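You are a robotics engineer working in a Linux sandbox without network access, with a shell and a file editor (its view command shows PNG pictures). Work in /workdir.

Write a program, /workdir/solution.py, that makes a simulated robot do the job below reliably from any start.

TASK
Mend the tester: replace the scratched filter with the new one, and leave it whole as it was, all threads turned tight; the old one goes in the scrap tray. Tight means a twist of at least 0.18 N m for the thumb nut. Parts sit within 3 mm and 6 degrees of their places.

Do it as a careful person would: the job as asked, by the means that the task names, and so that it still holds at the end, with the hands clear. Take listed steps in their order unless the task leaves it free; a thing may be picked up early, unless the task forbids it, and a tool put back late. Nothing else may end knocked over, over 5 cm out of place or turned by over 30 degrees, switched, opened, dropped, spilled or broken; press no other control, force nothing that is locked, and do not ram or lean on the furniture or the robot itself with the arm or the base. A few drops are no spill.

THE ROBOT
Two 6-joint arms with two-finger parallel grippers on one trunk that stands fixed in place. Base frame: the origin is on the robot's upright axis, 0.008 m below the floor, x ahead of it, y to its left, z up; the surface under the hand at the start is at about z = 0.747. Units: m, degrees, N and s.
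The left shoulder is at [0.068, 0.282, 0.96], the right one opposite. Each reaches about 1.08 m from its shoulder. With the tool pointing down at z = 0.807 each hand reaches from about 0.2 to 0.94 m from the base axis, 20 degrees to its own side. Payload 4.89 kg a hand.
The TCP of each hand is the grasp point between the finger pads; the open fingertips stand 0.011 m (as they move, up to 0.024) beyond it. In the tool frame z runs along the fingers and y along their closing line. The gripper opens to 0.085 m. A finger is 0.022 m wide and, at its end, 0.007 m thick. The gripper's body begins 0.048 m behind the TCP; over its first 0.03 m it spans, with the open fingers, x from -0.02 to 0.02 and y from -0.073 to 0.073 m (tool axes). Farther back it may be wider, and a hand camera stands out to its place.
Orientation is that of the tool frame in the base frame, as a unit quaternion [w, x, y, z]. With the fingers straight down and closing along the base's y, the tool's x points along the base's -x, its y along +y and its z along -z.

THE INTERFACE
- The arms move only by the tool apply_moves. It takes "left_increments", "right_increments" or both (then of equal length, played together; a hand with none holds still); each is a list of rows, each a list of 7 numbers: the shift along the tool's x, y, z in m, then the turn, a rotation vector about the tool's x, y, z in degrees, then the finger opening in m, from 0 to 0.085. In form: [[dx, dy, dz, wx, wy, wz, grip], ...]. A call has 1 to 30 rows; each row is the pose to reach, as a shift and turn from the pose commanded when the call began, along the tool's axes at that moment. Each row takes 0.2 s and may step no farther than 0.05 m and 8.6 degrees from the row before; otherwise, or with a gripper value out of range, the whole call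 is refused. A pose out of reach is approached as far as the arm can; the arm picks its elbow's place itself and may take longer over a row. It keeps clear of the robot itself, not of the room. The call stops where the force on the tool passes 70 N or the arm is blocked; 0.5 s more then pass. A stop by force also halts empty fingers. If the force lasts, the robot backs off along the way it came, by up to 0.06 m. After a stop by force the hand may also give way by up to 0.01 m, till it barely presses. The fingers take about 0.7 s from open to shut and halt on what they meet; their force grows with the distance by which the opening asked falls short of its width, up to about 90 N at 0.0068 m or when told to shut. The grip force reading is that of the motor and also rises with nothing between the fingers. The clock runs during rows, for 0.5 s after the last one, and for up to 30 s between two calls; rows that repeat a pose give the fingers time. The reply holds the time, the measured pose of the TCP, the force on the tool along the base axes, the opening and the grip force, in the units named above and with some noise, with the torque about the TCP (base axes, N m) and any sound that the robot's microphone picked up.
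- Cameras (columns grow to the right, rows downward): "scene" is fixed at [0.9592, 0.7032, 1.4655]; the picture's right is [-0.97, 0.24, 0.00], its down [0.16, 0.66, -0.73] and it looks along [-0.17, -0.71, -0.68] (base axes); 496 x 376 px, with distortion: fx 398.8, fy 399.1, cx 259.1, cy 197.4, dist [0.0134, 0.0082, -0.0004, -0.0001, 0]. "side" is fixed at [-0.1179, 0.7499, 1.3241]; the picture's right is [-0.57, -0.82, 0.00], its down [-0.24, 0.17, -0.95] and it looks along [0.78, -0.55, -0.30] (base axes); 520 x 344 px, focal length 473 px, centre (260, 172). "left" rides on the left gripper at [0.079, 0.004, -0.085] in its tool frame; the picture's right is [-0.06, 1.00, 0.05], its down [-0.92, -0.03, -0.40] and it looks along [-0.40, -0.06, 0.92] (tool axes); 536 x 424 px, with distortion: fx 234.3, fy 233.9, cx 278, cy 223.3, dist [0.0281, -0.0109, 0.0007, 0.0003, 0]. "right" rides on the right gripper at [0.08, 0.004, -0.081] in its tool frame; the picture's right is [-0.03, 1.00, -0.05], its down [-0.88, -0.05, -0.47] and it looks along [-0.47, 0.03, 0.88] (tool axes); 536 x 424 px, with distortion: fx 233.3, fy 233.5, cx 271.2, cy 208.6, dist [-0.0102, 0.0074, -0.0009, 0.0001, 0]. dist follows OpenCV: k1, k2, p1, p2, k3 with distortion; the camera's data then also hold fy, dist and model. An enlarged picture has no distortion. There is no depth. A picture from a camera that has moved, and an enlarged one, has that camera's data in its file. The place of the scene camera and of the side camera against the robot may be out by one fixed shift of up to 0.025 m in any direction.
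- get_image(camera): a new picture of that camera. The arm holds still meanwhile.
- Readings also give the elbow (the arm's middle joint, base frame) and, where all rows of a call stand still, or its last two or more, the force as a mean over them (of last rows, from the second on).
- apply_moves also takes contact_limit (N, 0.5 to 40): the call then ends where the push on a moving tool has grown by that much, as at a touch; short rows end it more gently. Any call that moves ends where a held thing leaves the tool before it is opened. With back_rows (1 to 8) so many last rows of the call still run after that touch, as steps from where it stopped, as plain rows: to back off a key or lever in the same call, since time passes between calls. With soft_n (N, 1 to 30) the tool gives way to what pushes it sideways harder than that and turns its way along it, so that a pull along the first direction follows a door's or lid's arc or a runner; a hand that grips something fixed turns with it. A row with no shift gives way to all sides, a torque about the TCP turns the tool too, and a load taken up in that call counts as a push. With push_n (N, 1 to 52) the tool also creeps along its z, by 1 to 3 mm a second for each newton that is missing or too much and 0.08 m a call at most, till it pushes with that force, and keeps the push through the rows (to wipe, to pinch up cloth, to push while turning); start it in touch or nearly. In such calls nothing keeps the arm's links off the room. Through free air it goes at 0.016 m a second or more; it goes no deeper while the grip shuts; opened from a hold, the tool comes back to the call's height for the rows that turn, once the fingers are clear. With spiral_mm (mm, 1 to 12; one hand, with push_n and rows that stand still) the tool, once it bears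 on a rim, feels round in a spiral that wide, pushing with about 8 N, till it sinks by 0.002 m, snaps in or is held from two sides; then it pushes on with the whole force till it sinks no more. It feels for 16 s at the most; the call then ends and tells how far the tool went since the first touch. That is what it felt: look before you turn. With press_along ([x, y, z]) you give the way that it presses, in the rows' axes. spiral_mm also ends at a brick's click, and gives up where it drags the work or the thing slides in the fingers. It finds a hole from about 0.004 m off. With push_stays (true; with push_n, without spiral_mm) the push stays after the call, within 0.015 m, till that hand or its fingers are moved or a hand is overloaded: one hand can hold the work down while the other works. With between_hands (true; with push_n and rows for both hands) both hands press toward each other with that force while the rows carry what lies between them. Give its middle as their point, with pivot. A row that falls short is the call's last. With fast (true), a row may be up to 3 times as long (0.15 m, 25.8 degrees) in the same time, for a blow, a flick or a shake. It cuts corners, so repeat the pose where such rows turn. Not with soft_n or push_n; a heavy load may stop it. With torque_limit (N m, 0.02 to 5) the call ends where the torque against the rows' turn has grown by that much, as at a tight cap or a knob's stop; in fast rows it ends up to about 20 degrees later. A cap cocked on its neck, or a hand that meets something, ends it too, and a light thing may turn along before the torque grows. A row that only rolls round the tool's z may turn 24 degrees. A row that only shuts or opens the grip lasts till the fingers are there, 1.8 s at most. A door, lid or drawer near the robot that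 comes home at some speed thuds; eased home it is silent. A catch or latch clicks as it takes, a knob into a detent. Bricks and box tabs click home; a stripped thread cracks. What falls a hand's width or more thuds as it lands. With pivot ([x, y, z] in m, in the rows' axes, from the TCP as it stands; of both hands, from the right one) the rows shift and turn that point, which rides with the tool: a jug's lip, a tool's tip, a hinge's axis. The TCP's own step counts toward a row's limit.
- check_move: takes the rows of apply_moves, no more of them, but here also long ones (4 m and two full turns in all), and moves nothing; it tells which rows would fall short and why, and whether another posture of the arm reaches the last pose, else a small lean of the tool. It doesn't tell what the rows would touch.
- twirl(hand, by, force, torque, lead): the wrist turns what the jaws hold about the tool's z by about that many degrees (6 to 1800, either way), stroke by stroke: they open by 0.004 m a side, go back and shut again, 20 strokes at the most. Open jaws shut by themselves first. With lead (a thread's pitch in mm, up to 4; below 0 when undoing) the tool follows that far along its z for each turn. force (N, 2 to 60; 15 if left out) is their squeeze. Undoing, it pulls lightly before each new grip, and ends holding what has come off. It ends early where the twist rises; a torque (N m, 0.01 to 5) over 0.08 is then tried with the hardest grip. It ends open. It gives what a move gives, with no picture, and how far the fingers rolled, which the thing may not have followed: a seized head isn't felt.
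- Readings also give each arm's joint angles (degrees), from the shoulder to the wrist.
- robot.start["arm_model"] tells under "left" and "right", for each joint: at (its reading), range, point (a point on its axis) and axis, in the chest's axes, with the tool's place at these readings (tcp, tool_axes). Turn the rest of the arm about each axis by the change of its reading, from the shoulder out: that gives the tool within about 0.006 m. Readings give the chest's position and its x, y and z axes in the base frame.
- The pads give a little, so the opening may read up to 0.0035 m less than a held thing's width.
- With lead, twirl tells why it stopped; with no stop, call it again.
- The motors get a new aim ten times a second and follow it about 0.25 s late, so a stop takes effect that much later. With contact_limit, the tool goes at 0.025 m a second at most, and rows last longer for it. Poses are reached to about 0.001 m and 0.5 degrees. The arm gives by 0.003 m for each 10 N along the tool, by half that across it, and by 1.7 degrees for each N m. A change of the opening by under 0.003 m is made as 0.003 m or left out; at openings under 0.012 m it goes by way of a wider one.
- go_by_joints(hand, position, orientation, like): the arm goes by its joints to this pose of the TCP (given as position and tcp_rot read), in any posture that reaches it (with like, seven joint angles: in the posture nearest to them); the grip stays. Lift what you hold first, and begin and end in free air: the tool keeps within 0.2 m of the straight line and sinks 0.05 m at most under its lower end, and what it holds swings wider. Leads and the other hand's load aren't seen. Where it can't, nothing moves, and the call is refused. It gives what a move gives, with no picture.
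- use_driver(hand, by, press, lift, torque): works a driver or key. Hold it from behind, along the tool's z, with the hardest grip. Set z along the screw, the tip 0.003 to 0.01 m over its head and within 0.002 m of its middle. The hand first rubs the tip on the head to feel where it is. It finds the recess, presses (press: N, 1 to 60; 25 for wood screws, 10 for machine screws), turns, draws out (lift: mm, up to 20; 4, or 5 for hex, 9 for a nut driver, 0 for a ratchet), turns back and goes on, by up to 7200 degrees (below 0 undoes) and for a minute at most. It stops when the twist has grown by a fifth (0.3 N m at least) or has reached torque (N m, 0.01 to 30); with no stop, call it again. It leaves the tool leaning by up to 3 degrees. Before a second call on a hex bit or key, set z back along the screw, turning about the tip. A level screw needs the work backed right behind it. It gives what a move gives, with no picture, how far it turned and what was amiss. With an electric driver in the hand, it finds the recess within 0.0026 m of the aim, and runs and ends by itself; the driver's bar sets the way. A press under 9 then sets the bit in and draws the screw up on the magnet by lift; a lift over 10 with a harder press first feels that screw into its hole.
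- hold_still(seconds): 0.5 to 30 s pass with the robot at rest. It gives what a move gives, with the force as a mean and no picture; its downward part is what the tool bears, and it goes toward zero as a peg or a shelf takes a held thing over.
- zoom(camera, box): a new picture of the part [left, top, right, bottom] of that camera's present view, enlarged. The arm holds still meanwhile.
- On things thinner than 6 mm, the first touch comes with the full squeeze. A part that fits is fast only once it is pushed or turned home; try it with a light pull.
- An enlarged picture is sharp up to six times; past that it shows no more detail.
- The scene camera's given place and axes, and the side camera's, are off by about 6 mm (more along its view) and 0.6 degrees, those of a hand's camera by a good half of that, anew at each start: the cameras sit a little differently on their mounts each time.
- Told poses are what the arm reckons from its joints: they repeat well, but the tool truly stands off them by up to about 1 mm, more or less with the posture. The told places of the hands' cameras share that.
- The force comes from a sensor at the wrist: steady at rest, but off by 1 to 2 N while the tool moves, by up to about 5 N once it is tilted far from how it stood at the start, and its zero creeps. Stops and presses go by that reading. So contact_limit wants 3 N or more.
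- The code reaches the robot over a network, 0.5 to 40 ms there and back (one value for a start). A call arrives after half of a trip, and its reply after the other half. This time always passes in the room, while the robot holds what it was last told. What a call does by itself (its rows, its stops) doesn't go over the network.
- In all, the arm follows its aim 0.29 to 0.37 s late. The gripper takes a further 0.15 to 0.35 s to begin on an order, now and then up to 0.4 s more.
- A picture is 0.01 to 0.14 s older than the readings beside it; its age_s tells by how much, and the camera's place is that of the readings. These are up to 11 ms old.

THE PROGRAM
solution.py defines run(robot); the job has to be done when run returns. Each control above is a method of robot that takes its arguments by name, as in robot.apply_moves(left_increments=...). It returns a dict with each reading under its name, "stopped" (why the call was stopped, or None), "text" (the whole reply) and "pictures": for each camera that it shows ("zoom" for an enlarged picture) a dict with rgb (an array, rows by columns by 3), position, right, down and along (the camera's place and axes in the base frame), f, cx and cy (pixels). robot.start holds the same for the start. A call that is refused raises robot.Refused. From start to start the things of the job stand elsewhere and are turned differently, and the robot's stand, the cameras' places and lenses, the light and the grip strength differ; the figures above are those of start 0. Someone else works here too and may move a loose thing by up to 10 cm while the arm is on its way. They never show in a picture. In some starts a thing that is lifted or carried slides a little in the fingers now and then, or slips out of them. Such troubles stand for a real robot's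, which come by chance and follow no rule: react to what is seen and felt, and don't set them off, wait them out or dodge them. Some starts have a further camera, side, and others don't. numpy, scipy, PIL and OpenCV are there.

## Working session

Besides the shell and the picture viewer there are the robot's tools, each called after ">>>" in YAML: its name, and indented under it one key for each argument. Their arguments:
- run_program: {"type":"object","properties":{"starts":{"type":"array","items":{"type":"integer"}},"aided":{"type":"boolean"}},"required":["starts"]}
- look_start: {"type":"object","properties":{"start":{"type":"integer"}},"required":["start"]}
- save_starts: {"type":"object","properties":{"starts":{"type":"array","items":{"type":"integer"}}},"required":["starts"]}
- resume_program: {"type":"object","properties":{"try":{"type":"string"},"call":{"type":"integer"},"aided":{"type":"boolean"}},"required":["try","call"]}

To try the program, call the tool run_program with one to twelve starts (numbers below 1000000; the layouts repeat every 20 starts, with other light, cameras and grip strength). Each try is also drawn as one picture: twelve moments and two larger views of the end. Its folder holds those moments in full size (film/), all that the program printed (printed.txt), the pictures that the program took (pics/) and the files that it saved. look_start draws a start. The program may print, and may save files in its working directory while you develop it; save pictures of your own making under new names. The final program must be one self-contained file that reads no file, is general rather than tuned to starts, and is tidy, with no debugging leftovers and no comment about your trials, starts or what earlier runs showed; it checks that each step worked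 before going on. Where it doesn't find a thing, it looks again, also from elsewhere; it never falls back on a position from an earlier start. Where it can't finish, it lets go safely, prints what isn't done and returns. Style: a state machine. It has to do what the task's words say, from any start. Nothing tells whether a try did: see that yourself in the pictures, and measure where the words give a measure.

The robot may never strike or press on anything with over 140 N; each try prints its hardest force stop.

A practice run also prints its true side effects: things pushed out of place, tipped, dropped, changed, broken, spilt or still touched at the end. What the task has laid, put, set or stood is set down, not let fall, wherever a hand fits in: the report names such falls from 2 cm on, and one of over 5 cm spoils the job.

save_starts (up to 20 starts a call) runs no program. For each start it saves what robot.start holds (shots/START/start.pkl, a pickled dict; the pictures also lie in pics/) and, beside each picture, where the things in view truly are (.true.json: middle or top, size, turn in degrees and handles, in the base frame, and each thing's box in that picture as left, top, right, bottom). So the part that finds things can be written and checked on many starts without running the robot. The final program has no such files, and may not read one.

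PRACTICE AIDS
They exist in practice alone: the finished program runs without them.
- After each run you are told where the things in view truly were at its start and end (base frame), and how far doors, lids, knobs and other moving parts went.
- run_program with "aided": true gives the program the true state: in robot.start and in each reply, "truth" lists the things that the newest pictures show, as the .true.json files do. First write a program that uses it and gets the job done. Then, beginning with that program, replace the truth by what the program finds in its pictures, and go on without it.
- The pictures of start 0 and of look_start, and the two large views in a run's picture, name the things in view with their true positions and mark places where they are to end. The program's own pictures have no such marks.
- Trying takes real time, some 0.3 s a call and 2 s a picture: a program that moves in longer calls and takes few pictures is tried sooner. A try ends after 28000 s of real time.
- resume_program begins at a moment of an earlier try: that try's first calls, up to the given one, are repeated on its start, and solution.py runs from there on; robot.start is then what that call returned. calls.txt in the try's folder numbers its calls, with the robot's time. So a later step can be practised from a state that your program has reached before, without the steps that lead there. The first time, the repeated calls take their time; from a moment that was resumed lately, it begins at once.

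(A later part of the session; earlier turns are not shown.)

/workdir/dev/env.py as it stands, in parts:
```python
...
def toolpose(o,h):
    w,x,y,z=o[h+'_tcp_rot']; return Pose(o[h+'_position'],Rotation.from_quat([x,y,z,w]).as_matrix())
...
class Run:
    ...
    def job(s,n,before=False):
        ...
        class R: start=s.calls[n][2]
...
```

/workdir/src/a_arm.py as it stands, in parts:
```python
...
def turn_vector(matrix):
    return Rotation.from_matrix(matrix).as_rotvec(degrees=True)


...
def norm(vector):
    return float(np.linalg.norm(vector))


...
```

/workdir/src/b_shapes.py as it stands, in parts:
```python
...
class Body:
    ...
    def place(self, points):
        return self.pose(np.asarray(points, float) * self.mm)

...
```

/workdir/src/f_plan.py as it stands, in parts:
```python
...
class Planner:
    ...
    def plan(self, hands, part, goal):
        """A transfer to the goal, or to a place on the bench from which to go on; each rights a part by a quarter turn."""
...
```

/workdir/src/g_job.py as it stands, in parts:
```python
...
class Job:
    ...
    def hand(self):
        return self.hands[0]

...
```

>>> run_program:
  starts: [1,2,3,8,11,15]
  aided: true

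```text
start 1: the program ran to its end; ended at 1110 s after 658 calls; force stops 0; side effects: none; picture: runs/016_start1/film.png
truly, at the start (base frame, m): tester base middle [0.84, 0.081, 0.806], turned -57.0 degrees; new filter middle [0.968, 0.123, 0.752], turned -131.0 degrees; stage plate middle [0.84, 0.081, 0.792], turned -57.0 degrees; eyepiece bridge middle [0.84, 0.081, 0.856], turned -57.0 degrees; spacer tube middle [0.809, 0.128, 0.822], turned -57.0 degrees; spacer tube middle [0.87, 0.035, 0.822], turned -57.0 degrees; thumb nut middle [0.809, 0.128, 0.863], turned 116.0 degrees; thumb nut middle [0.87, 0.035, 0.862], turned 75.0 degrees; scratched filter middle [0.84, 0.081, 0.782], turned -57.0 degrees; scrap top [1.004, -0.15, 0.751], turned -32.0 degrees; yellow t-shirt middle [0.613, 0.489, 0.768], its own corners (two of the hem, then the upper outer ends) [[0.568, 0.554, 0.738], [0.612, 0.497, 0.738], [0.554, 0.396, 0.738], [0.65, 0.576, 0.738]], the middle of its top edge [0.637, 0.405, 0.742], 21% lying open
truly, at the end (base frame, m): tester base middle [0.842, 0.08, 0.806], turned -58.0 degrees; new filter middle [0.842, 0.08, 0.782], turned 134.0 degrees; stage plate middle [0.842, 0.08, 0.792], turned -58.0 degrees; eyepiece bridge middle [0.842, 0.08, 0.856], turned -58.0 degrees; spacer tube middle [0.813, 0.127, 0.821], turned -64.0 degrees; spacer tube middle [0.872, 0.033, 0.821], turned -59.0 degrees; thumb nut middle [0.813, 0.127, 0.861], turned -9.0 degrees; thumb nut middle [0.871, 0.032, 0.861], turned -113.0 degrees; scratched filter middle [1.005, -0.151, 0.756], turned 148.0 degrees; scrap top [1.004, -0.15, 0.751], turned -32.0 degrees; yellow t-shirt middle [0.613, 0.489, 0.768], its own corners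 (two of the hem, then the upper outer ends) [[0.568, 0.554, 0.738], [0.612, 0.497, 0.738], [0.554, 0.396, 0.738], [0.65, 0.576, 0.738]], the middle of its top edge [0.637, 0.405, 0.742], 21% lying open
insert: the eyepiece bridge does not go into its place

start 2: the program ran to its end; ended at 1037 s after 602 calls; force stops 0; side effects: none; picture: runs/016_start2/film.png
truly, at the start (base frame, m): tester base middle [0.64, -0.255, 0.815], turned -103.0 degrees; new filter middle [0.818, -0.251, 0.758], turned 127.0 degrees; stage plate middle [0.64, -0.255, 0.8], turned -103.0 degrees; eyepiece bridge middle [0.64, -0.255, 0.868], turned -103.0 degrees; spacer tube middle [0.654, -0.198, 0.831], turned -103.0 degrees; spacer tube middle [0.627, -0.312, 0.831], turned -103.0 degrees; thumb nut middle [0.654, -0.198, 0.875], turned 106.0 degrees; thumb nut middle [0.627, -0.312, 0.876], turned -21.0 degrees; scratched filter middle [0.64, -0.255, 0.789], turned -103.0 degrees; scrap top [0.651, -0.421, 0.756], turned 113.0 degrees; scrap tray middle [0.651, -0.421, 0.763], turned 113.0 degrees
truly, at the end (base frame, m): tester base middle [0.64, -0.257, 0.815], turned -104.0 degrees; new filter middle [0.639, -0.257, 0.789], turned -170.0 degrees; stage plate middle [0.639, -0.257, 0.8], turned -104.0 degrees; eyepiece bridge middle [0.64, -0.257, 0.867], turned -103.0 degrees; spacer tube middle [0.653, -0.2, 0.831], turned -103.0 degrees; spacer tube middle [0.626, -0.314, 0.831], turned -103.0 degrees; thumb nut middle [0.653, -0.2, 0.873], turned 97.0 degrees; thumb nut middle [0.626, -0.314, 0.873], turned 141.0 degrees; scratched filter middle [0.653, -0.421, 0.762], turned -172.0 degrees; scrap top [0.652, -0.421, 0.756], turned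 113.0 degrees; scrap tray middle [0.652, -0.421, 0.763], turned 113.0 degrees
insert: the eyepiece bridge does not go into its place

start 3: the program ran to its end; ended at 946 s after 556 calls; force stops 0; side effects: none; picture: runs/016_start3/film.png
truly, at the start (base frame, m): tester base middle [0.694, -0.093, 0.808], turned -108.0 degrees; new filter middle [0.708, -0.242, 0.753], turned -136.0 degrees; stage plate middle [0.694, -0.093, 0.794], turned -108.0 degrees; eyepiece bridge middle [0.694, -0.093, 0.858], turned -108.0 degrees; spacer tube middle [0.711, -0.04, 0.823], turned -108.0 degrees; spacer tube middle [0.676, -0.147, 0.823], turned -108.0 degrees; thumb nut middle [0.711, -0.04, 0.864], turned 18.0 degrees; thumb nut middle [0.676, -0.147, 0.864], turned 85.0 degrees; scratched filter middle [0.694, -0.093, 0.783], turned -108.0 degrees; scrap top [0.694, -0.381, 0.752], turned -72.0 degrees; scrap tray middle [0.694, -0.381, 0.759], turned -72.0 degrees; teal cloth middle [0.68, -0.56, 0.761], its own corners [[0.677, -0.517, 0.742], [0.594, -0.523, 0.756], [0.658, -0.51, 0.791], [0.815, -0.571, 0.738]], 18% lying open; yellow t-shirt middle [0.739, 0.515, 0.769], its own corners (two of the hem, then the upper outer ends) [[0.738, 0.594, 0.739], [0.743, 0.522, 0.739], [0.639, 0.47, 0.739], [0.819, 0.566, 0.739]], the middle of its top edge [0.713, 0.432, 0.742], 21% lying open; work board middle [0.708, -0.109, 0.749], turned -95.0 degrees
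truly, at the end (base frame, m): tester base middle [0.695, -0.093, 0.808], turned -109.0 degrees; new filter middle [0.696, -0.093, 0.783], turned -150.0 degrees; stage plate middle [0.695, -0.093, 0.794], turned -109.0 degrees; eyepiece bridge middle [0.696, -0.093, 0.858], turned -109.0 degrees; spacer tube middle [0.714, -0.04, 0.823], turned -117.0 degrees; spacer tube middle [0.676, -0.146, 0.823], turned -109.0 degrees; thumb nut middle [0.713, -0.04, 0.863], turned 166.0 degrees; thumb nut middle [0.677, -0.146, 0.863], turned -104.0 degrees; scratched filter middle [0.695, -0.382, 0.757], turned -176.0 degrees; scrap top [0.694, -0.381, 0.752], turned -72.0 degrees; scrap tray middle [0.694, -0.381, 0.759], turned -72.0 degrees

start 8: the program ran to its end; ended at 1099 s after 640 calls; force stops 0; side effects: none; picture: runs/016_start8/film.png
truly, at the start (base frame, m): tester base middle [0.694, 0.046, 0.821], turned -91.0 degrees; new filter middle [0.713, -0.084, 0.765], turned 159.0 degrees; stage plate middle [0.694, 0.046, 0.806], turned -91.0 degrees; eyepiece bridge middle [0.694, 0.046, 0.872], turned -91.0 degrees; spacer tube middle [0.695, 0.103, 0.836], turned -91.0 degrees; spacer tube middle [0.694, -0.01, 0.836], turned -91.0 degrees; thumb nut middle [0.695, 0.103, 0.878], turned 131.0 degrees; thumb nut middle [0.694, -0.01, 0.879], turned 26.0 degrees; scratched filter middle [0.694, 0.046, 0.796], turned -91.0 degrees; scrap top [0.699, -0.229, 0.764], turned -17.0 degrees; yellow t-shirt middle [0.698, 0.534, 0.781], its own corners (two of the hem, then the upper outer ends) [[0.694, 0.613, 0.751], [0.702, 0.541, 0.751], [0.599, 0.486, 0.75], [0.776, 0.588, 0.75]], the middle of its top edge [0.674, 0.45, 0.754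], 21% lying open; scrap tray middle [0.699, -0.229, 0.77], turned -17.0 degrees; work board middle [0.712, 0.037, 0.761], turned -91.0 degrees
truly, at the end (base frame, m): tester base middle [0.691, 0.04, 0.821], turned -83.0 degrees; new filter middle [0.691, 0.04, 0.796], turned 158.0 degrees; stage plate middle [0.691, 0.04, 0.806], turned -83.0 degrees; eyepiece bridge middle [0.691, 0.041, 0.872], turned -83.0 degrees; spacer tube middle [0.684, 0.097, 0.836], turned -84.0 degrees; spacer tube middle [0.698, -0.016, 0.836], turned -85.0 degrees; thumb nut middle [0.684, 0.097, 0.877], turned -151.0 degrees; thumb nut middle [0.698, -0.016, 0.877], turned 165.0 degrees; scratched filter middle [0.698, -0.228, 0.769], turned -93.0 degrees; scrap top [0.699, -0.229, 0.764], turned -17.0 degrees; teal cloth middle [0.673, -0.543, 0.773], its own corners [[0.669, -0.5, 0.754], [0.586, -0.509, 0.768], [0.649, -0.493, 0.803], [0.809, -0.549, 0.75]], 18% lying open; yellow t-shirt middle [0.698, 0.534, 0.781], its own corners (two of the hem, then the upper outer ends) [[0.694, 0.613, 0.751], [0.702, 0.541, 0.751], [0.599, 0.486, 0.75], [0.776, 0.588, 0.75]], the middle of its top edge [0.674, 0.45, 0.754], 21% lying open
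lift: the thumb nut did not come free
grasp: the new filter is not between the fingers

start 11: the program ran to its end; ended at 893 s after 539 calls; force stops 0; side effects: none; picture: runs/016_start11/film.png
truly, at the start (base frame, m): tester base middle [0.607, 0.097, 0.801], turned -110.0 degrees; new filter middle [0.715, -0.129, 0.747], turned -82.0 degrees; stage plate middle [0.607, 0.097, 0.787], turned -110.0 degrees; eyepiece bridge middle [0.607, 0.097, 0.852], turned -110.0 degrees; spacer tube middle [0.626, 0.149, 0.817], turned -110.0 degrees; spacer tube middle [0.588, 0.044, 0.817], turned -110.0 degrees; thumb nut middle [0.626, 0.149, 0.857], turned -110.0 degrees; thumb nut middle [0.588, 0.044, 0.857], turned -1.0 degrees; scratched filter middle [0.607, 0.097, 0.777], turned -110.0 degrees; scrap top [0.622, -0.209, 0.746], turned -172.0 degrees; yellow t-shirt middle [0.612, 0.571, 0.763], its own corners (two of the hem, then the upper outer ends) [[0.609, 0.65, 0.733], [0.616, 0.578, 0.733], [0.512, 0.525, 0.733], [0.69, 0.624, 0.733]], the middle of its top edge [0.586, 0.488, 0.737], 21% lying open; scrap tray middle [0.622, -0.209, 0.752], turned -172.0 degrees; work board middle [0.606, 0.06, 0.743], turned -90.0 degrees
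truly, at the end (base frame, m): tester base middle [0.607, 0.097, 0.801], turned -110.0 degrees; new filter middle [0.608, 0.097, 0.777], turned -40.0 degrees; stage plate middle [0.607, 0.097, 0.787], turned -111.0 degrees; eyepiece bridge middle [0.608, 0.096, 0.851], turned -111.0 degrees; spacer tube middle [0.627, 0.149, 0.817], turned -95.0 degrees; spacer tube middle [0.588, 0.045, 0.817], turned -110.0 degrees; thumb nut middle [0.627, 0.149, 0.857], turned -14.0 degrees; thumb nut middle [0.588, 0.045, 0.857], turned 97.0 degrees; scratched filter middle [0.624, -0.212, 0.751], turned 174.0 degrees; scrap top [0.622, -0.209, 0.746], turned -172.0 degrees; teal cloth middle [0.569, -0.505, 0.755], its own corners [[0.565, -0.462, 0.736], [0.482, -0.469, 0.75], [0.546, -0.455, 0.785], [0.704, -0.513, 0.732]], 18% lying open; yellow t-shirt middle [0.612, 0.571, 0.763], its own corners (two of the hem, then the upper outer ends) [[0.609, 0.65, 0.733], [0.616, 0.578, 0.733], [0.512, 0.525, 0.733], [0.69, 0.624, 0.733]], the middle of its top edge [0.586, 0.488, 0.737], 21% lying open; scrap tray middle [0.622, -0.209, 0.752], turned -172.0 degrees

start 15: the program ran to its end; ended at 953 s after 555 calls; force stops 0; side effects: none; picture: runs/016_start15/film.png
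truly, at the start (base frame, m): tester base middle [0.71, 0.039, 0.803], turned -88.0 degrees; new filter middle [0.796, 0.027, 0.747], turned 54.0 degrees; stage plate middle [0.71, 0.039, 0.789], turned -88.0 degrees; eyepiece bridge middle [0.71, 0.04, 0.856], turned -88.0 degrees; spacer tube middle [0.708, 0.098, 0.819], turned -88.0 degrees; spacer tube middle [0.711, -0.018, 0.819], turned -88.0 degrees; thumb nut middle [0.708, 0.097, 0.861], turned 97.0 degrees; thumb nut middle [0.711, -0.019, 0.863], turned 120.0 degrees; scratched filter middle [0.71, 0.039, 0.778], turned -88.0 degrees; scrap top [0.798, -0.217, 0.745], turned -100.0 degrees; work board middle [0.698, -0.019, 0.743], turned -86.0 degrees; scrap tray middle [0.798, -0.217, 0.752], turned -100.0 degrees
truly, at the end (base frame, m): tester base middle [0.711, 0.04, 0.803], turned -88.0 degrees; new filter middle [0.71, 0.04, 0.778], turned 126.0 degrees; stage plate middle [0.711, 0.04, 0.789], turned -89.0 degrees; eyepiece bridge middle [0.711, 0.04, 0.855], turned -88.0 degrees; spacer tube middle [0.709, 0.097, 0.819], turned -103.0 degrees; spacer tube middle [0.713, -0.018, 0.819], turned -89.0 degrees; thumb nut middle [0.709, 0.098, 0.861], turned 50.0 degrees; thumb nut middle [0.712, -0.018, 0.861], turned -101.0 degrees; scratched filter middle [0.798, -0.217, 0.751], turned -115.0 degrees
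```

```bash
cd /workdir && cat > dev/sum.sh <<'E'
#!/bin/bash
# summary of a run: troubles, searches, twists, pecks
for d in /workdir/runs/$1_start*; do
 echo "== $(basename $d) $(tail -1 $d/log.txt) twist $(grep '^twist' $d/log.txt | awk '{printf "%s ",$2}')"
 awk '/^STATE/{ if(st=="INSERT" && n>1) print "  pecks",n,cur; st=$2; cur=$0; n=0 } /^down/{n++} /^TROUBLE/{print "  ",substr(cur,7,45),"->",$0} /^STATE (SEARCH|GIVE_UP)/{print "  ",$0} /Traceback/{print}' $d/log.txt
done
E
chmod +x dev/sum.sh; dev/sum.sh 016; awk '/STATE CARRY eyepiece bridge/{c++} c==2' runs/016_start2/log.txt | sed -n '1,32p' | cut -c1-175
```

```text
== 016_start1 real time 2016 cpu 31 twist 0.3 0.34 
   INSERT eyepiece bridge @427 err [ 0.4 -0.5  0 -> TROUBLE the eyepiece bridge does not go into its place
  pecks 17 STATE INSERT eyepiece bridge @427 err [ 0.4 -0.5  0.5] tilt 0
== 016_start11 real time 1477 cpu 28 twist 0.31 0.31 
  pecks 2 STATE INSERT spacer tube @365 err [-0.6  0.  -0.4] tilt 0
== 016_start15 real time 1465 cpu 28 twist 0.33 0.3 
== 016_start2 real time 1718 cpu 31 twist 0.3 0.33 
   INSERT eyepiece bridge @375 err [-0.9 -0.2 -0 -> TROUBLE the eyepiece bridge does not go into its place
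  pecks 17 STATE INSERT eyepiece bridge @375 err [-0.9 -0.2 -0.5] tilt 0
== 016_start3 real time 1507 cpu 29 twist 0.32 0.32 
== 016_start8 real time 1782 cpu 44 twist 0.3 0.34 
   LIFT thumb nut @111 -> TROUBLE the thumb nut did not come free
   STATE SEARCH thumb nut @120
   GRASP new filter @317 err [0.1 0.1 0. ] tilt  -> TROUBLE the new filter is not between the fingers
   STATE SEARCH new filter @329
  pecks 2 STATE INSERT stage plate @386 err [ 0.   0.5 -0.7] tilt 0
  pecks 2 STATE INSERT eyepiece bridge @461 err [-0.5  0.2 -0.9] tilt 1
  pecks 8 STATE INSERT thumb nut @564 err [ 0.4 -0.1 -0.5] tilt 0
STATE CARRY eyepiece bridge @371
   #372 t=628.0 r n=6 [-0.4 0.0 -100.0|0 -0 0|49.1] 731.0 78.1 906.0 F -0.9 0.0 -1.4 Tz 0.02 w 54.7 20.1 j 134
   #373 t=632.1 r n=17 [-345.5 5.6 -1.9|-0 0 -3|49.1] 639.1 -255.2 908.1 F -0.51 -0.18 -1.58 Tz 0.02 w 54.7 20.0 j 106
   #374 get_image right
track scrap tray [ 1.2 -0.3  0. ] 0.32 0.0 0.09
track thumb nut [-0.4  0.1  0. ] 0.91 0.84 1.0
track thumb nut [-3.4  2.   0. ] 0.44 0.0 0.12
   #375 zoom right [49, 89, 445, 402]
hold eyepiece bridge [0.4 0.1 1.3] 0.2 0.89
STATE INSERT eyepiece bridge @375 err [-0.9 -0.2 -0.5] tilt 0
   #376 t=634.4 r n=7 [0.2 -75.2 -0.1|-0 -0 0|49.1] 565.7 -237.9 908.1 F -1.02 -0.31 -1.4 Tz 0.02 w 54.7 19.5 j 109
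   #377 zoom right [187, 80, 527, 349]
tester [ 639.2955 -255.6539  750.8705] -103.05
tester [ 638.9961 -255.3734  750.8705] -103.01 0.89
   #378 t=636.9 r n=8 [0.2 75.0 12.9|0 0 -0|49.1] 638.1 -255.5 895.2 F -1.1 -0.1 -1.5 Tz 0.02 w 54.7 19.4 j 106
   #379 t=641.5 r n=21 [0.1 0.2 19.0|0 0 -0|49.1] cont=3.0 638.5 -255.6 879.7 F -0.8 0.0 -1.7 Tz -0.02 w 54.7 19.8 j 106 stopped:row 20 ): the force on the tool changed by as 
down [-0.4961 -0.2266  8.035 ] -11.482560893196215
   #380 t=642.6 r n=2 [0.6 1.5 -2.0|0 0 -0|49.1] 640.1 -255.0 882.3 F -1.2 -0.3 -1.9 Tz 0.01 w 54.7 19.6 j 106
   #381 t=644.1 r n=7 [-0.1 0.0 5.7|0 0 -0|49.1] cont=3.0 640.1 -254.9 880.3 F -1.3 0.4 0.6 Tz 0.0 w 54.7 19.3 j 106 stopped:row 5 (: the force on the tool changed by as much 
down [1.1039 0.4734 8.635 ] -10.882560893196281
   #382 t=645.3 r n=2 [0.2 -0.4 -2.0|0 0 -0|49.1] 640.1 -254.6 882.0 F -1.0 -0.2 -1.0 Tz 0.0 w 54.7 19.7 j 106
   #383 t=647.1 r n=8 [-0.0 -0.1 6.0|-0 -0 -0|49.1] cont=3.0 640.4 -254.8 880.3 F -1.2 -0.4 -0.7 Tz 0.02 w 54.7 19.7 j 106 stopped:row 6 (: the force on the tool changed by as
down [1.4039 0.5734 8.635 ] -10.882560893196281
   #384 t=648.2 r n=2 [0.2 -1.5 -2.0|-0 -0 -0|49.1] 639.0 -254.8 882.0 F -0.5 -0.7 -1.7 Tz -0.02 w 54.7 20.2 j 106
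   #385 t=650.0 r n=8 [0.1 -0.0 6.0|-0 -0 -0|49.1] cont=3.0 638.8 -254.7 880.3 F -0.5 0.6 0.0 Tz 0.03 w 54.7 19.6 j 106 stopped:row 6 (: the force on the tool changed by as mu
down [-0.1961  0.6734  8.635 ] -10.882560893196281
   #386 t=651.1 r n=2 [-0.0 -0.6 -2.0|-0 -0 -0|49.1] 638.7 -254.6 881.6 F 1.4 -3.0 -1.8 Tz -0.13 w 54.7 19.5 j 106
   #387 t=652.7 r n=8 [0.0 -0.0 6.1|0 -0 -0|49.1] cont=3.0 639.3 -255.0 880.6 F -0.1 -0.6 0.1 Tz -0.02 w 54.7 19.9 j 106 stopped:row 6 (: the force on the tool changed by as m
down [0.3039 0.3734 8.935 ] -10.582560893196202
   #388 t=653.8 r n=2 [-0.7 -1.3 -2.0|0 0 0|49.1] 638.2 -255.1 882.4 F 2.7 -1.1 -2.4 Tz 0.02 w 54.7 19.8 j 106
   #389 t=655.4 r n=8 [0.0 0.0 6.4|-0 0 -0|49.1] cont=3.0 638.2 -255.2 881.3 F 2.8 -1.7 -2.4 Tz 0.02 w 54.7 20.3 j 106 stopped:row 5 (: the force on the tool changed by as muc
down [-0.7961  0.1734  9.635 ] -9.88256089319628
```

```bash
cd /workdir && grep -B22 -A14 "TROUBLE the thumb nut did not" runs/016_start8/log.txt | cut -c1-165; grep "^tester" runs/016_start8/log.txt | awk 'NR%2==0' | cut -c1-60 | tr '\n' ';'
```

```text
   #95 t=174.2 l n=2 [0.0 0.0 4.0|0 0 0|16.6] 695.9 -9.7 898.1 F -1.6 0.6 8.2 Tz 0.01 w 25.3 38.1 j -50
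   #96 t=176.8 l n=10 [0.0 0.0 -0.0|0 0 -30|16.6] 695.8 -9.8 898.2 F -1.9 0.9 10.0 Tz -0.01 w 25.3 38.3 j -21
   #97 t=177.9 l n=2 [0.0 0.0 -4.0|0 0 0|16.6] 695.8 -9.8 898.2 F -0.4 0.3 3.1 Tz -0.01 w 25.3 38.6 j -21
   #98 t=179.2 l n=1 [0.0 0.0 0.0|0 0 0|33.6] 696.0 -10.0 897.3 F -0.71 -0.46 1.02 Tz 0.01 w 34.1 0.0 j -21
   #99 t=181.2 l n=7 [0.0 0.0 0.0|0 0 148|33.6] 695.8 -10.0 897.8 F -0.4 -0.7 0.2 Tz 0.01 w 34.1 0.1 j -168
   #100 t=182.7 l n=1 [0.0 0.0 0.0|0 0 0|21.6] 695.8 -9.4 898.4 F 0.7 0.86 0.99 Tz -0.03 w 25.3 18.6 j -168
   #101 t=186.3 l n=15 [0.0 0.0 -1.2|0 0 -336|21.6] 695.7 -10.2 899.2 F -0.5 -2.9 0.3 Tz -0.03 w 25.3 18.0 j 168
left 1.95
   #102 t=187.6 l n=1 [0.0 0.0 0.0|0 0 0|33.6] 695.7 -9.7 898.9 F -0.57 -0.96 0.48 Tz -0.01 w 34.3 0.2 j 168
   #103 t=191.2 l n=15 [0.0 0.0 0.0|0 0 336|33.6] 695.7 -10.1 898.8 F -0.5 -0.2 0.1 Tz 0.0 w 34.3 0.1 j -168
   #104 t=192.5 l n=1 [0.0 0.0 0.0|0 0 0|21.6] 695.7 -10.3 899.0 F -0.24 -0.47 -0.01 Tz 0.0 w 25.3 19.1 j -168
   #105 t=196.2 l n=15 [0.0 0.0 -1.2|0 0 -336|21.6] 696.0 -10.9 900.3 F -0.6 -2.7 -0.1 Tz -0.01 w 25.3 17.9 j 168
left 3.05
   #106 t=197.4 l n=1 [0.0 0.0 0.0|0 0 0|33.6] 695.6 -9.8 900.1 F -0.33 -1.16 -0.28 Tz 0.02 w 34.1 0.1 j 168
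   #107 t=201.1 l n=15 [0.0 0.0 0.0|0 0 336|33.6] 695.8 -10.1 900.5 F -0.5 -0.3 0.0 Tz 0.02 w 34.1 0.1 j -168
   #108 t=202.2 l n=1 [0.0 0.0 0.0|0 0 0|21.6] 695.8 -10.9 900.8 F -0.67 -2.68 0.65 Tz 0.02 w 25.5 18.6 j -168
   #109 t=205.8 l n=15 [0.0 0.0 -1.2|0 0 -336|21.6] 695.5 -11.1 902.0 F 0.1 -3.9 1.7 Tz -0.02 w 25.5 18.0 j 168
left 4.75
   #110 t=206.9 l n=2 [0.0 0.0 -1.8|0 0 0|21.6] 695.5 -10.6 902.4 F -0.2 -2.7 -1.3 Tz -0.03 w 25.5 18.8 j 168
   #111 t=208.1 l n=3 [0.0 0.0 0.0|0 0 0|21.6] 695.5 -10.2 902.4 F -0.06 -2.7 -1.13 Tz -0.02 w 25.5 18.7 j 168
STATE LIFT thumb nut @111
   #112 t=209.7 l n=4 [-0.0 0.0 -12.2|0 -0 -0|21.6] cont=6.0 695.9 -10.5 912.4 F 0.4 -2.9 0.2 Tz -0.02 w 25.5 18.1 j 168 stopped:row 4 ( the force on the tool change
TROUBLE the thumb nut did not come free
STATE RECOVER thumb nut @112 err [ -3.1   1.9 -15. ] tilt 5
   #113 t=210.9 l n=3 [0.0 0.0 0.0|0 0 0|21.6] 695.9 -10.4 912.2 F 0.36 -2.57 -0.37 Tz -0.04 w 25.5 19.0 j 168
   #114 t=213.2 l n=12 [-0.1 -0.2 15.1|-0 0 -0|21.6] cont=3.0 696.0 -10.0 904.0 F -1.1 0.1 -4.7 Tz 0.0 w 25.3 18.6 j 168 stopped:row 9 ( the force on the tool change
   #115 t=214.4 l n=1 [0.0 0.0 0.0|0 0 0|33.6] 696.0 -10.0 904.1 F -0.72 -0.17 -1.32 Tz 0.0 w 33.7 0.1 j 168
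   #116 t=215.9 l n=4 [0.0 -0.0 -10.2|0 -0 -0|33.6] cont=7.0 695.5 -9.7 914.1 F -0.3 0.0 -0.2 Tz 0.0 w 33.7 0.1 j 168
STATE CHOOSE thumb nut @116 err [-3.1  3.9 -5. ] tilt 0
STATE APPROACH thumb nut @116
plan left BENCH [ 0.     0.    27.854] (-50.43052667264081, array([0., 0., 0.])) (22.289983705030124, array([0., 0., 0.])) [0.614  0.0379 0.7593]
   #117 t=222.7 l n=30 [0.2 0.2 -14.7|0 -0 -145|33.6] 695.6 -10.2 928.5 F -0.5 0.0 -0.3 Tz 0.0 w 33.7 0.1 j -47
   #118 t=224.0 l n=3 [-0.0 -0.0 -0.2|0 0 4|33.6] 695.5 -10.2 928.7 F -0.78 -0.15 -0.22 Tz 0.0 w 33.7 0.0 j -50
   #119 get_image left
track scrap tray [-0.3  0.1  0. ] 0.5 0.46 0.1
track thumb nut [0.8 0.8 0. ] 0.64 0.99 1.0
track new filter [10.2 -1.8  0. ] 0.52 1.0 0.27
tester [694.4773  46.3865 759.3428] -90.8 0.73;tester [695.5236  46.7311 759.3428] -89.45 0.67;tester [695.8024  41.0944 759.3428] -85.75 0.18;tester [690.8088  41.9038 759.3428] -81.7 0.64;tester [690.6885  42.2216 759.3428] -81.48 0.66;tester [690.7134  42.287  759.3428] -81.66 0.72;tester [690.8864  42.0097 759.3428] -81.44 0.77;tester [691.0167  42.4625 759.3428] -81.49 0.84;tester [690.9988  42.2695 759.3428] -81.56 0.78;tester [690.8286  42.5567 759.3428] -81.5 0.77;tester [690.6329  42.4878 759.3428] -81.7 0.69;tester [691.0983  42.076  759.3428] -81.44 0.73;tester [691.1825  41.911  759.3428] -81.57 0.72;tester [691.2367  41.8011 759.3428] -81.56 0.73;tester [691.2927  42.3648 759.3428] -81.53 0.69;tester [691.0314  42.2548 759.3428] -81.48 0.68;tester [690.4561  42.2961 759.3428] -81.65 0.75;tester [690.7751  42.3106 759.3428] -81.69 0.57;tester [690.8555  42.1068 759.3428] -81.5 0.73;tester [691.3966  42.4725 759.3428] -81.94 0.73;tester [691.5318  42.9691 759.3428] -81.87 0.68;tester [690.8873  41.3093 759.3428] -82.48 0.48;
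```

```bash
cd /workdir && cat > dev/t5.py <<'E'
exec(open('/workdir/dev/env.py').read())
for name,n0 in (('016_start2',375),('016_start1',427)):
    r=Run(name); j=r.job(n0+5); h=j.hand.side; B=j.bench.base.pose; place=j.plan.place
    print(name,[(t['name'],t['yaw']) for t in r.calls[n0+2][2]['truth'] if t['name'] in('tester base','eyepiece bridge')],B.yaw)
    T0=np.array(r.calls[n0+3][2][h+'_ft_torque']); F0=np.array(r.calls[n0+3][2][h+'_contact_force'])
    for n in range(n0+4,n0+37,2):
        o=r.calls[n][2]; p=toolpose(o,h); o1=r.calls[n-1][2]
        print(n,((p.p-place.p)@B.R*1e3).round(1),'rot',(turn_vector(p.R@place.R.T)@B.R).round(1),'F',((o[h+'_contact_force']-F0)@B.R).round(1),'T',((o[h+'_ft_torque']-T0)@B.R).round(2),'| before F',((o1[h+'_contact_force']-F0)@B.R).round(1)[:2],round(o1[h+'_ft_torque'][2]-T0[2],2))
E
python dev/t5.py; cat > dev/t6.py <<'E'
exec(open('/workdir/dev/env.py').read())
for name in sys.argv[1:]:
    r=Run(name); out=[]
    for n,(c,kw,o) in r.calls.items():
        h='left' if 'left_increments' in kw else 'right'; rows=kw.get(h+'_increments')
        if not rows: continue
        if len(rows)==3 and not np.any(np.array(rows)[:,:6]) and o[h+'_gripper_force']<2: F0=np.array(o[h+'_mean force']); T0=np.array(o[h+'_ft_torque'])
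        if len(rows)==2 and abs(rows[0][2]+0.0018)<1e-6 and rows[0][6]<0.03:
            o=r.calls[n+1][2]; F=o[h+'_mean force']-F0; T=o[h+'_ft_torque']-T0
            out.append(f'{-F[2]:.1f}/{norm(F[:2]):.1f}/{norm(T)*100:.0f}')
    print(name,*out)
E
python dev/t6.py 016_start{1,2,3,8,11,15}
```

```text
016_start2 [('tester base', -103.0), ('eyepiece bridge', -103.0)] -103.00545952015247
379 [ 0.3 -0.4  8. ] rot [ 0.1 -0.1 -0.1] F [-0.2  0.3 -0.2] T [ 0.06 -0.02 -0.04] | before F [0. 0.] 0.0
381 [-0.7  1.   8.6] rot [ 0.1 -0.1 -0.1] F [-0.4 -0.3  2.1] T [ 0.02 -0.16 -0.02] | before F [ 0.2 -0.1] -0.01
383 [-0.9  1.2  8.6] rot [-0.2  0.1 -0.1] F [ 0.3 -0.   0.8] T [0.05 0.   0.  ] | before F [0.1 0.1] -0.02
385 [-0.6 -0.3  8.6] rot [-0.2  0.1 -0.1] F [-0.8  0.4  1.5] T [-0.07 -0.03  0.01] | before F [0.4 0.7] -0.04
387 [-0.4  0.2  8.9] rot [ 0.1 -0.2  0.3] F [0.3 1.1 1.6] T [ 0.    0.04 -0.04] | before F [2.3 3.1] -0.15
389 [ 0.  -0.8  9.6] rot [-0.   0.2 -0.1] F [ 0.7  4.2 -0.9] T [0.05 0.02 0.  ] | before F [0.1 3.9] 0.0
391 [ 0.2 -0.9 10.3] rot [-0.   0.2 -0.1] F [-0.5  3.6  0. ] T [-0.07  0.02  0.02] | before F [-0.9  3.6] -0.02
393 [ 0.4 -0.8 10.4] rot [ 0.3 -0.2 -0.1] F [-0.4  0.8 -0.1] T [-0.02  0.01 -0.01] | before F [-2.  3.] 0.01
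395 [ 0.9  0.4 10.6] rot [-0.   0.2 -0.1] F [-0.6  0.4  0.2] T [-0.04 -0.04  0.  ] | before F [-3.6 -0.2] -0.03
397 [0.1 1.5 8.6] rot [-0.6 -0.1  0.1] F [-0.1 -0.4  1. ] T [-0.02  0.01  0.04] | before F [ 0.9 -4.4] -0.17
399 [-0.8  0.9  8.9] rot [ 0.3 -0.4  0.2] F [ 2.  -2.   1.1] T [-0.14  0.07  0.02] | before F [ 4.6 -2.6] 0.02
401 [-1.   0.9  9.9] rot [0.3 0.  0.1] F [4.1 0.  0.5] T [-0.05  0.01  0.05] | before F [5.5 1.2] 0.01
403 [-1.3 -1.  11.8] rot [ 0.1  0.1 -0.4] F [ 2.4  2.2 -0.3] T [-0.1  -0.05  0.01] | before F [5.4 3. ] 0.01
405 [-1.3 -1.6  9.5] rot [ 0.1  0.1 -0.2] F [ 0.4  4.6 -0.5] T [-0.07  0.   -0.02] | before F [-0.5  5. ] -0.18
407 [ 0.  -2.1 11.3] rot [0.1 0.1 0.3] F [-3.   2.3 -0.2] T [-0.02 -0.06 -0.03] | before F [-5.4  4.5] -0.06
409 [ 1.3 -0.9 11.9] rot [-0.2 -0.1  0.3] F [-4.3  1.  -1.1] T [-0.05  0.06 -0.04] | before F [-7.8 -1.4] -0.01
411 [ 1.9  0.5 12.4] rot [-0.7  0.1 -0.1] F [-4.6 -3.1  1. ] T [-0.08 -0.04 -0.06] | before F [-5.3 -3.7] 0.01
016_start1 [('tester base', -54.0), ('eyepiece bridge', -53.0)] -53.70708635514755
431 [-0.   0.5  7.6] rot [ 0.2 -0.2 -0. ] F [0.1 0.5 0.6] T [-0.11  0.04  0.  ] | before F [0. 0.] 0.0
433 [0.6 0.2 7.8] rot [-0.5  0.2 -0. ] F [-0.   1.1  0.8] T [-0.12  0.09 -0.01] | before F [ 0.5 -0.4] 0.0
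435 [0.1 0.8 7.6] rot [ 0.2 -0.2 -0. ] F [-0.6  0.5  1.7] T [-0.12 -0.08  0.02] | before F [0.1 0.5] 0.0
437 [-0.1  1.   7.7] rot [-0.1  0.1  0.1] F [0.9 0.1 2.7] T [-0.16  0.09 -0.03] | before F [1.5 0. ] -0.03
439 [-1.4 -0.   7.7] rot [-0.   0.3  0.1] F [0.9 0.4 1.1] T [-0.06  0.16  0.02] | before F [3.5 1.6] -0.03
441 [-1.1 -0.7  8.2] rot [-0.2 -0.2 -0. ] F [0.8 1.1 1.4] T [-0.15  0.12  0.  ] | before F [0.2 0.6] -0.02
443 [ 0.2 -0.6  8.1] rot [0.  0.  0.1] F [0.4 1.1 0.6] T [-0.1   0.15  0.01] | before F [-0.5  2. ] 0.06
445 [ 0.4 -1.1  8. ] rot [0.  0.  0.1] F [-0.5  1.2  1.4] T [-0.08  0.08  0.01] | before F [-0.9  2.5] 0.0
447 [ 1.1 -0.1  7.8] rot [-0.1  0.1 -0.4] F [0.4 0.4 0.7] T [-0.06  0.1   0.01] | before F [-2.3 -0.1] -0.01
449 [1.7 1.7 8.1] rot [ 0.4 -0.2  0.1] F [0.2 0.9 1.6] T [-0.16  0.1   0.02] | before F [-1.4 -1.4] -0.04
451 [0.1 2.  7.9] rot [-0.1  0.1  0.1] F [0.5 0.1 2.6] T [-0.08  0.01  0.02] | before F [ 2.3 -0.9] 0.0
453 [-1.9  1.8  7.9] rot [-0.1  0.1  0.1] F [0.1 0.  2. ] T [-0.1  -0.05 -0.04] | before F [2.6 0.3] -0.01
455 [-2.2  0.1  7.8] rot [-0.1 -0.1 -0.4] F [-0.1  0.4  1.7] T [-0.09 -0.03  0.  ] | before F [1.6 2. ] 0.06
457 [-1.4 -1.9  7.7] rot [-0.1 -0.1  0.1] F [-0.3  0.4  0.9] T [-0.01 -0.05  0.03] | before F [0.4 3.2] 0.02
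459 [-0.2 -2.3  7.7] rot [-0.1  0.1  0.1] F [-0.9  1.   1. ] T [-0.1  -0.02  0.04] | before F [-1.8  3.2] 0.01
461 [ 2.  -1.9  7.7] rot [0.3 0.  0.1] F [-0.4  0.2  0.4] T [-0.03  0.04  0.01] | before F [-1.8  0.4] -0.01
463 [2.4 0.4 7.9] rot [-0.1 -0.1 -0.2] F [ 0.6 -0.8  1.6] T [ 0.06  0.1  -0.01] | before F [-1.7 -1.1] -0.07
016_start1 5.5/0.4/1 5.9/0.5/9 1.1/1.1/20 5.2/1.0/10 5.6/0.5/5 5.7/1.4/11 5.7/1.0/6 0.4/0.9/12 5.4/1.7/7 4.5/0.5/11
016_start2 6.5/1.2/22 3.2/0.6/5 3.4/1.2/19 0.8/0.9/15 5.7/0.3/5 2.7/0.7/13 2.8/0.3/13 1.1/0.4/8 6.0/0.3/4 4.6/2.7/10
016_start3 6.1/0.5/4 5.9/1.2/22 6.2/0.5/5 0.9/0.8/12 6.9/0.7/14 4.0/0.9/15 1.4/0.7/10 2.6/0.7/10 6.0/0.7/21
016_start8 3.8/0.1/6 5.9/1.5/13 5.7/1.1/17 1.3/0.6/11 1.4/2.4/17 5.8/0.6/4 5.2/1.1/13 1.0/0.1/3 5.5/0.7/7 5.4/0.7/5
016_start11 6.7/1.2/15 3.4/1.2/15 1.0/0.9/11 6.9/0.7/8 6.8/0.2/6 1.0/0.8/10 6.0/0.4/8 3.0/1.0/17
016_start15 6.1/0.4/2 6.2/0.2/3 5.9/0.5/11 0.8/0.1/6 3.4/0.1/19 3.3/0.6/7 6.3/0.2/17 3.3/0.4/8 1.0/0.4/5 6.0/0.9/3 6.1/0.2/4
```

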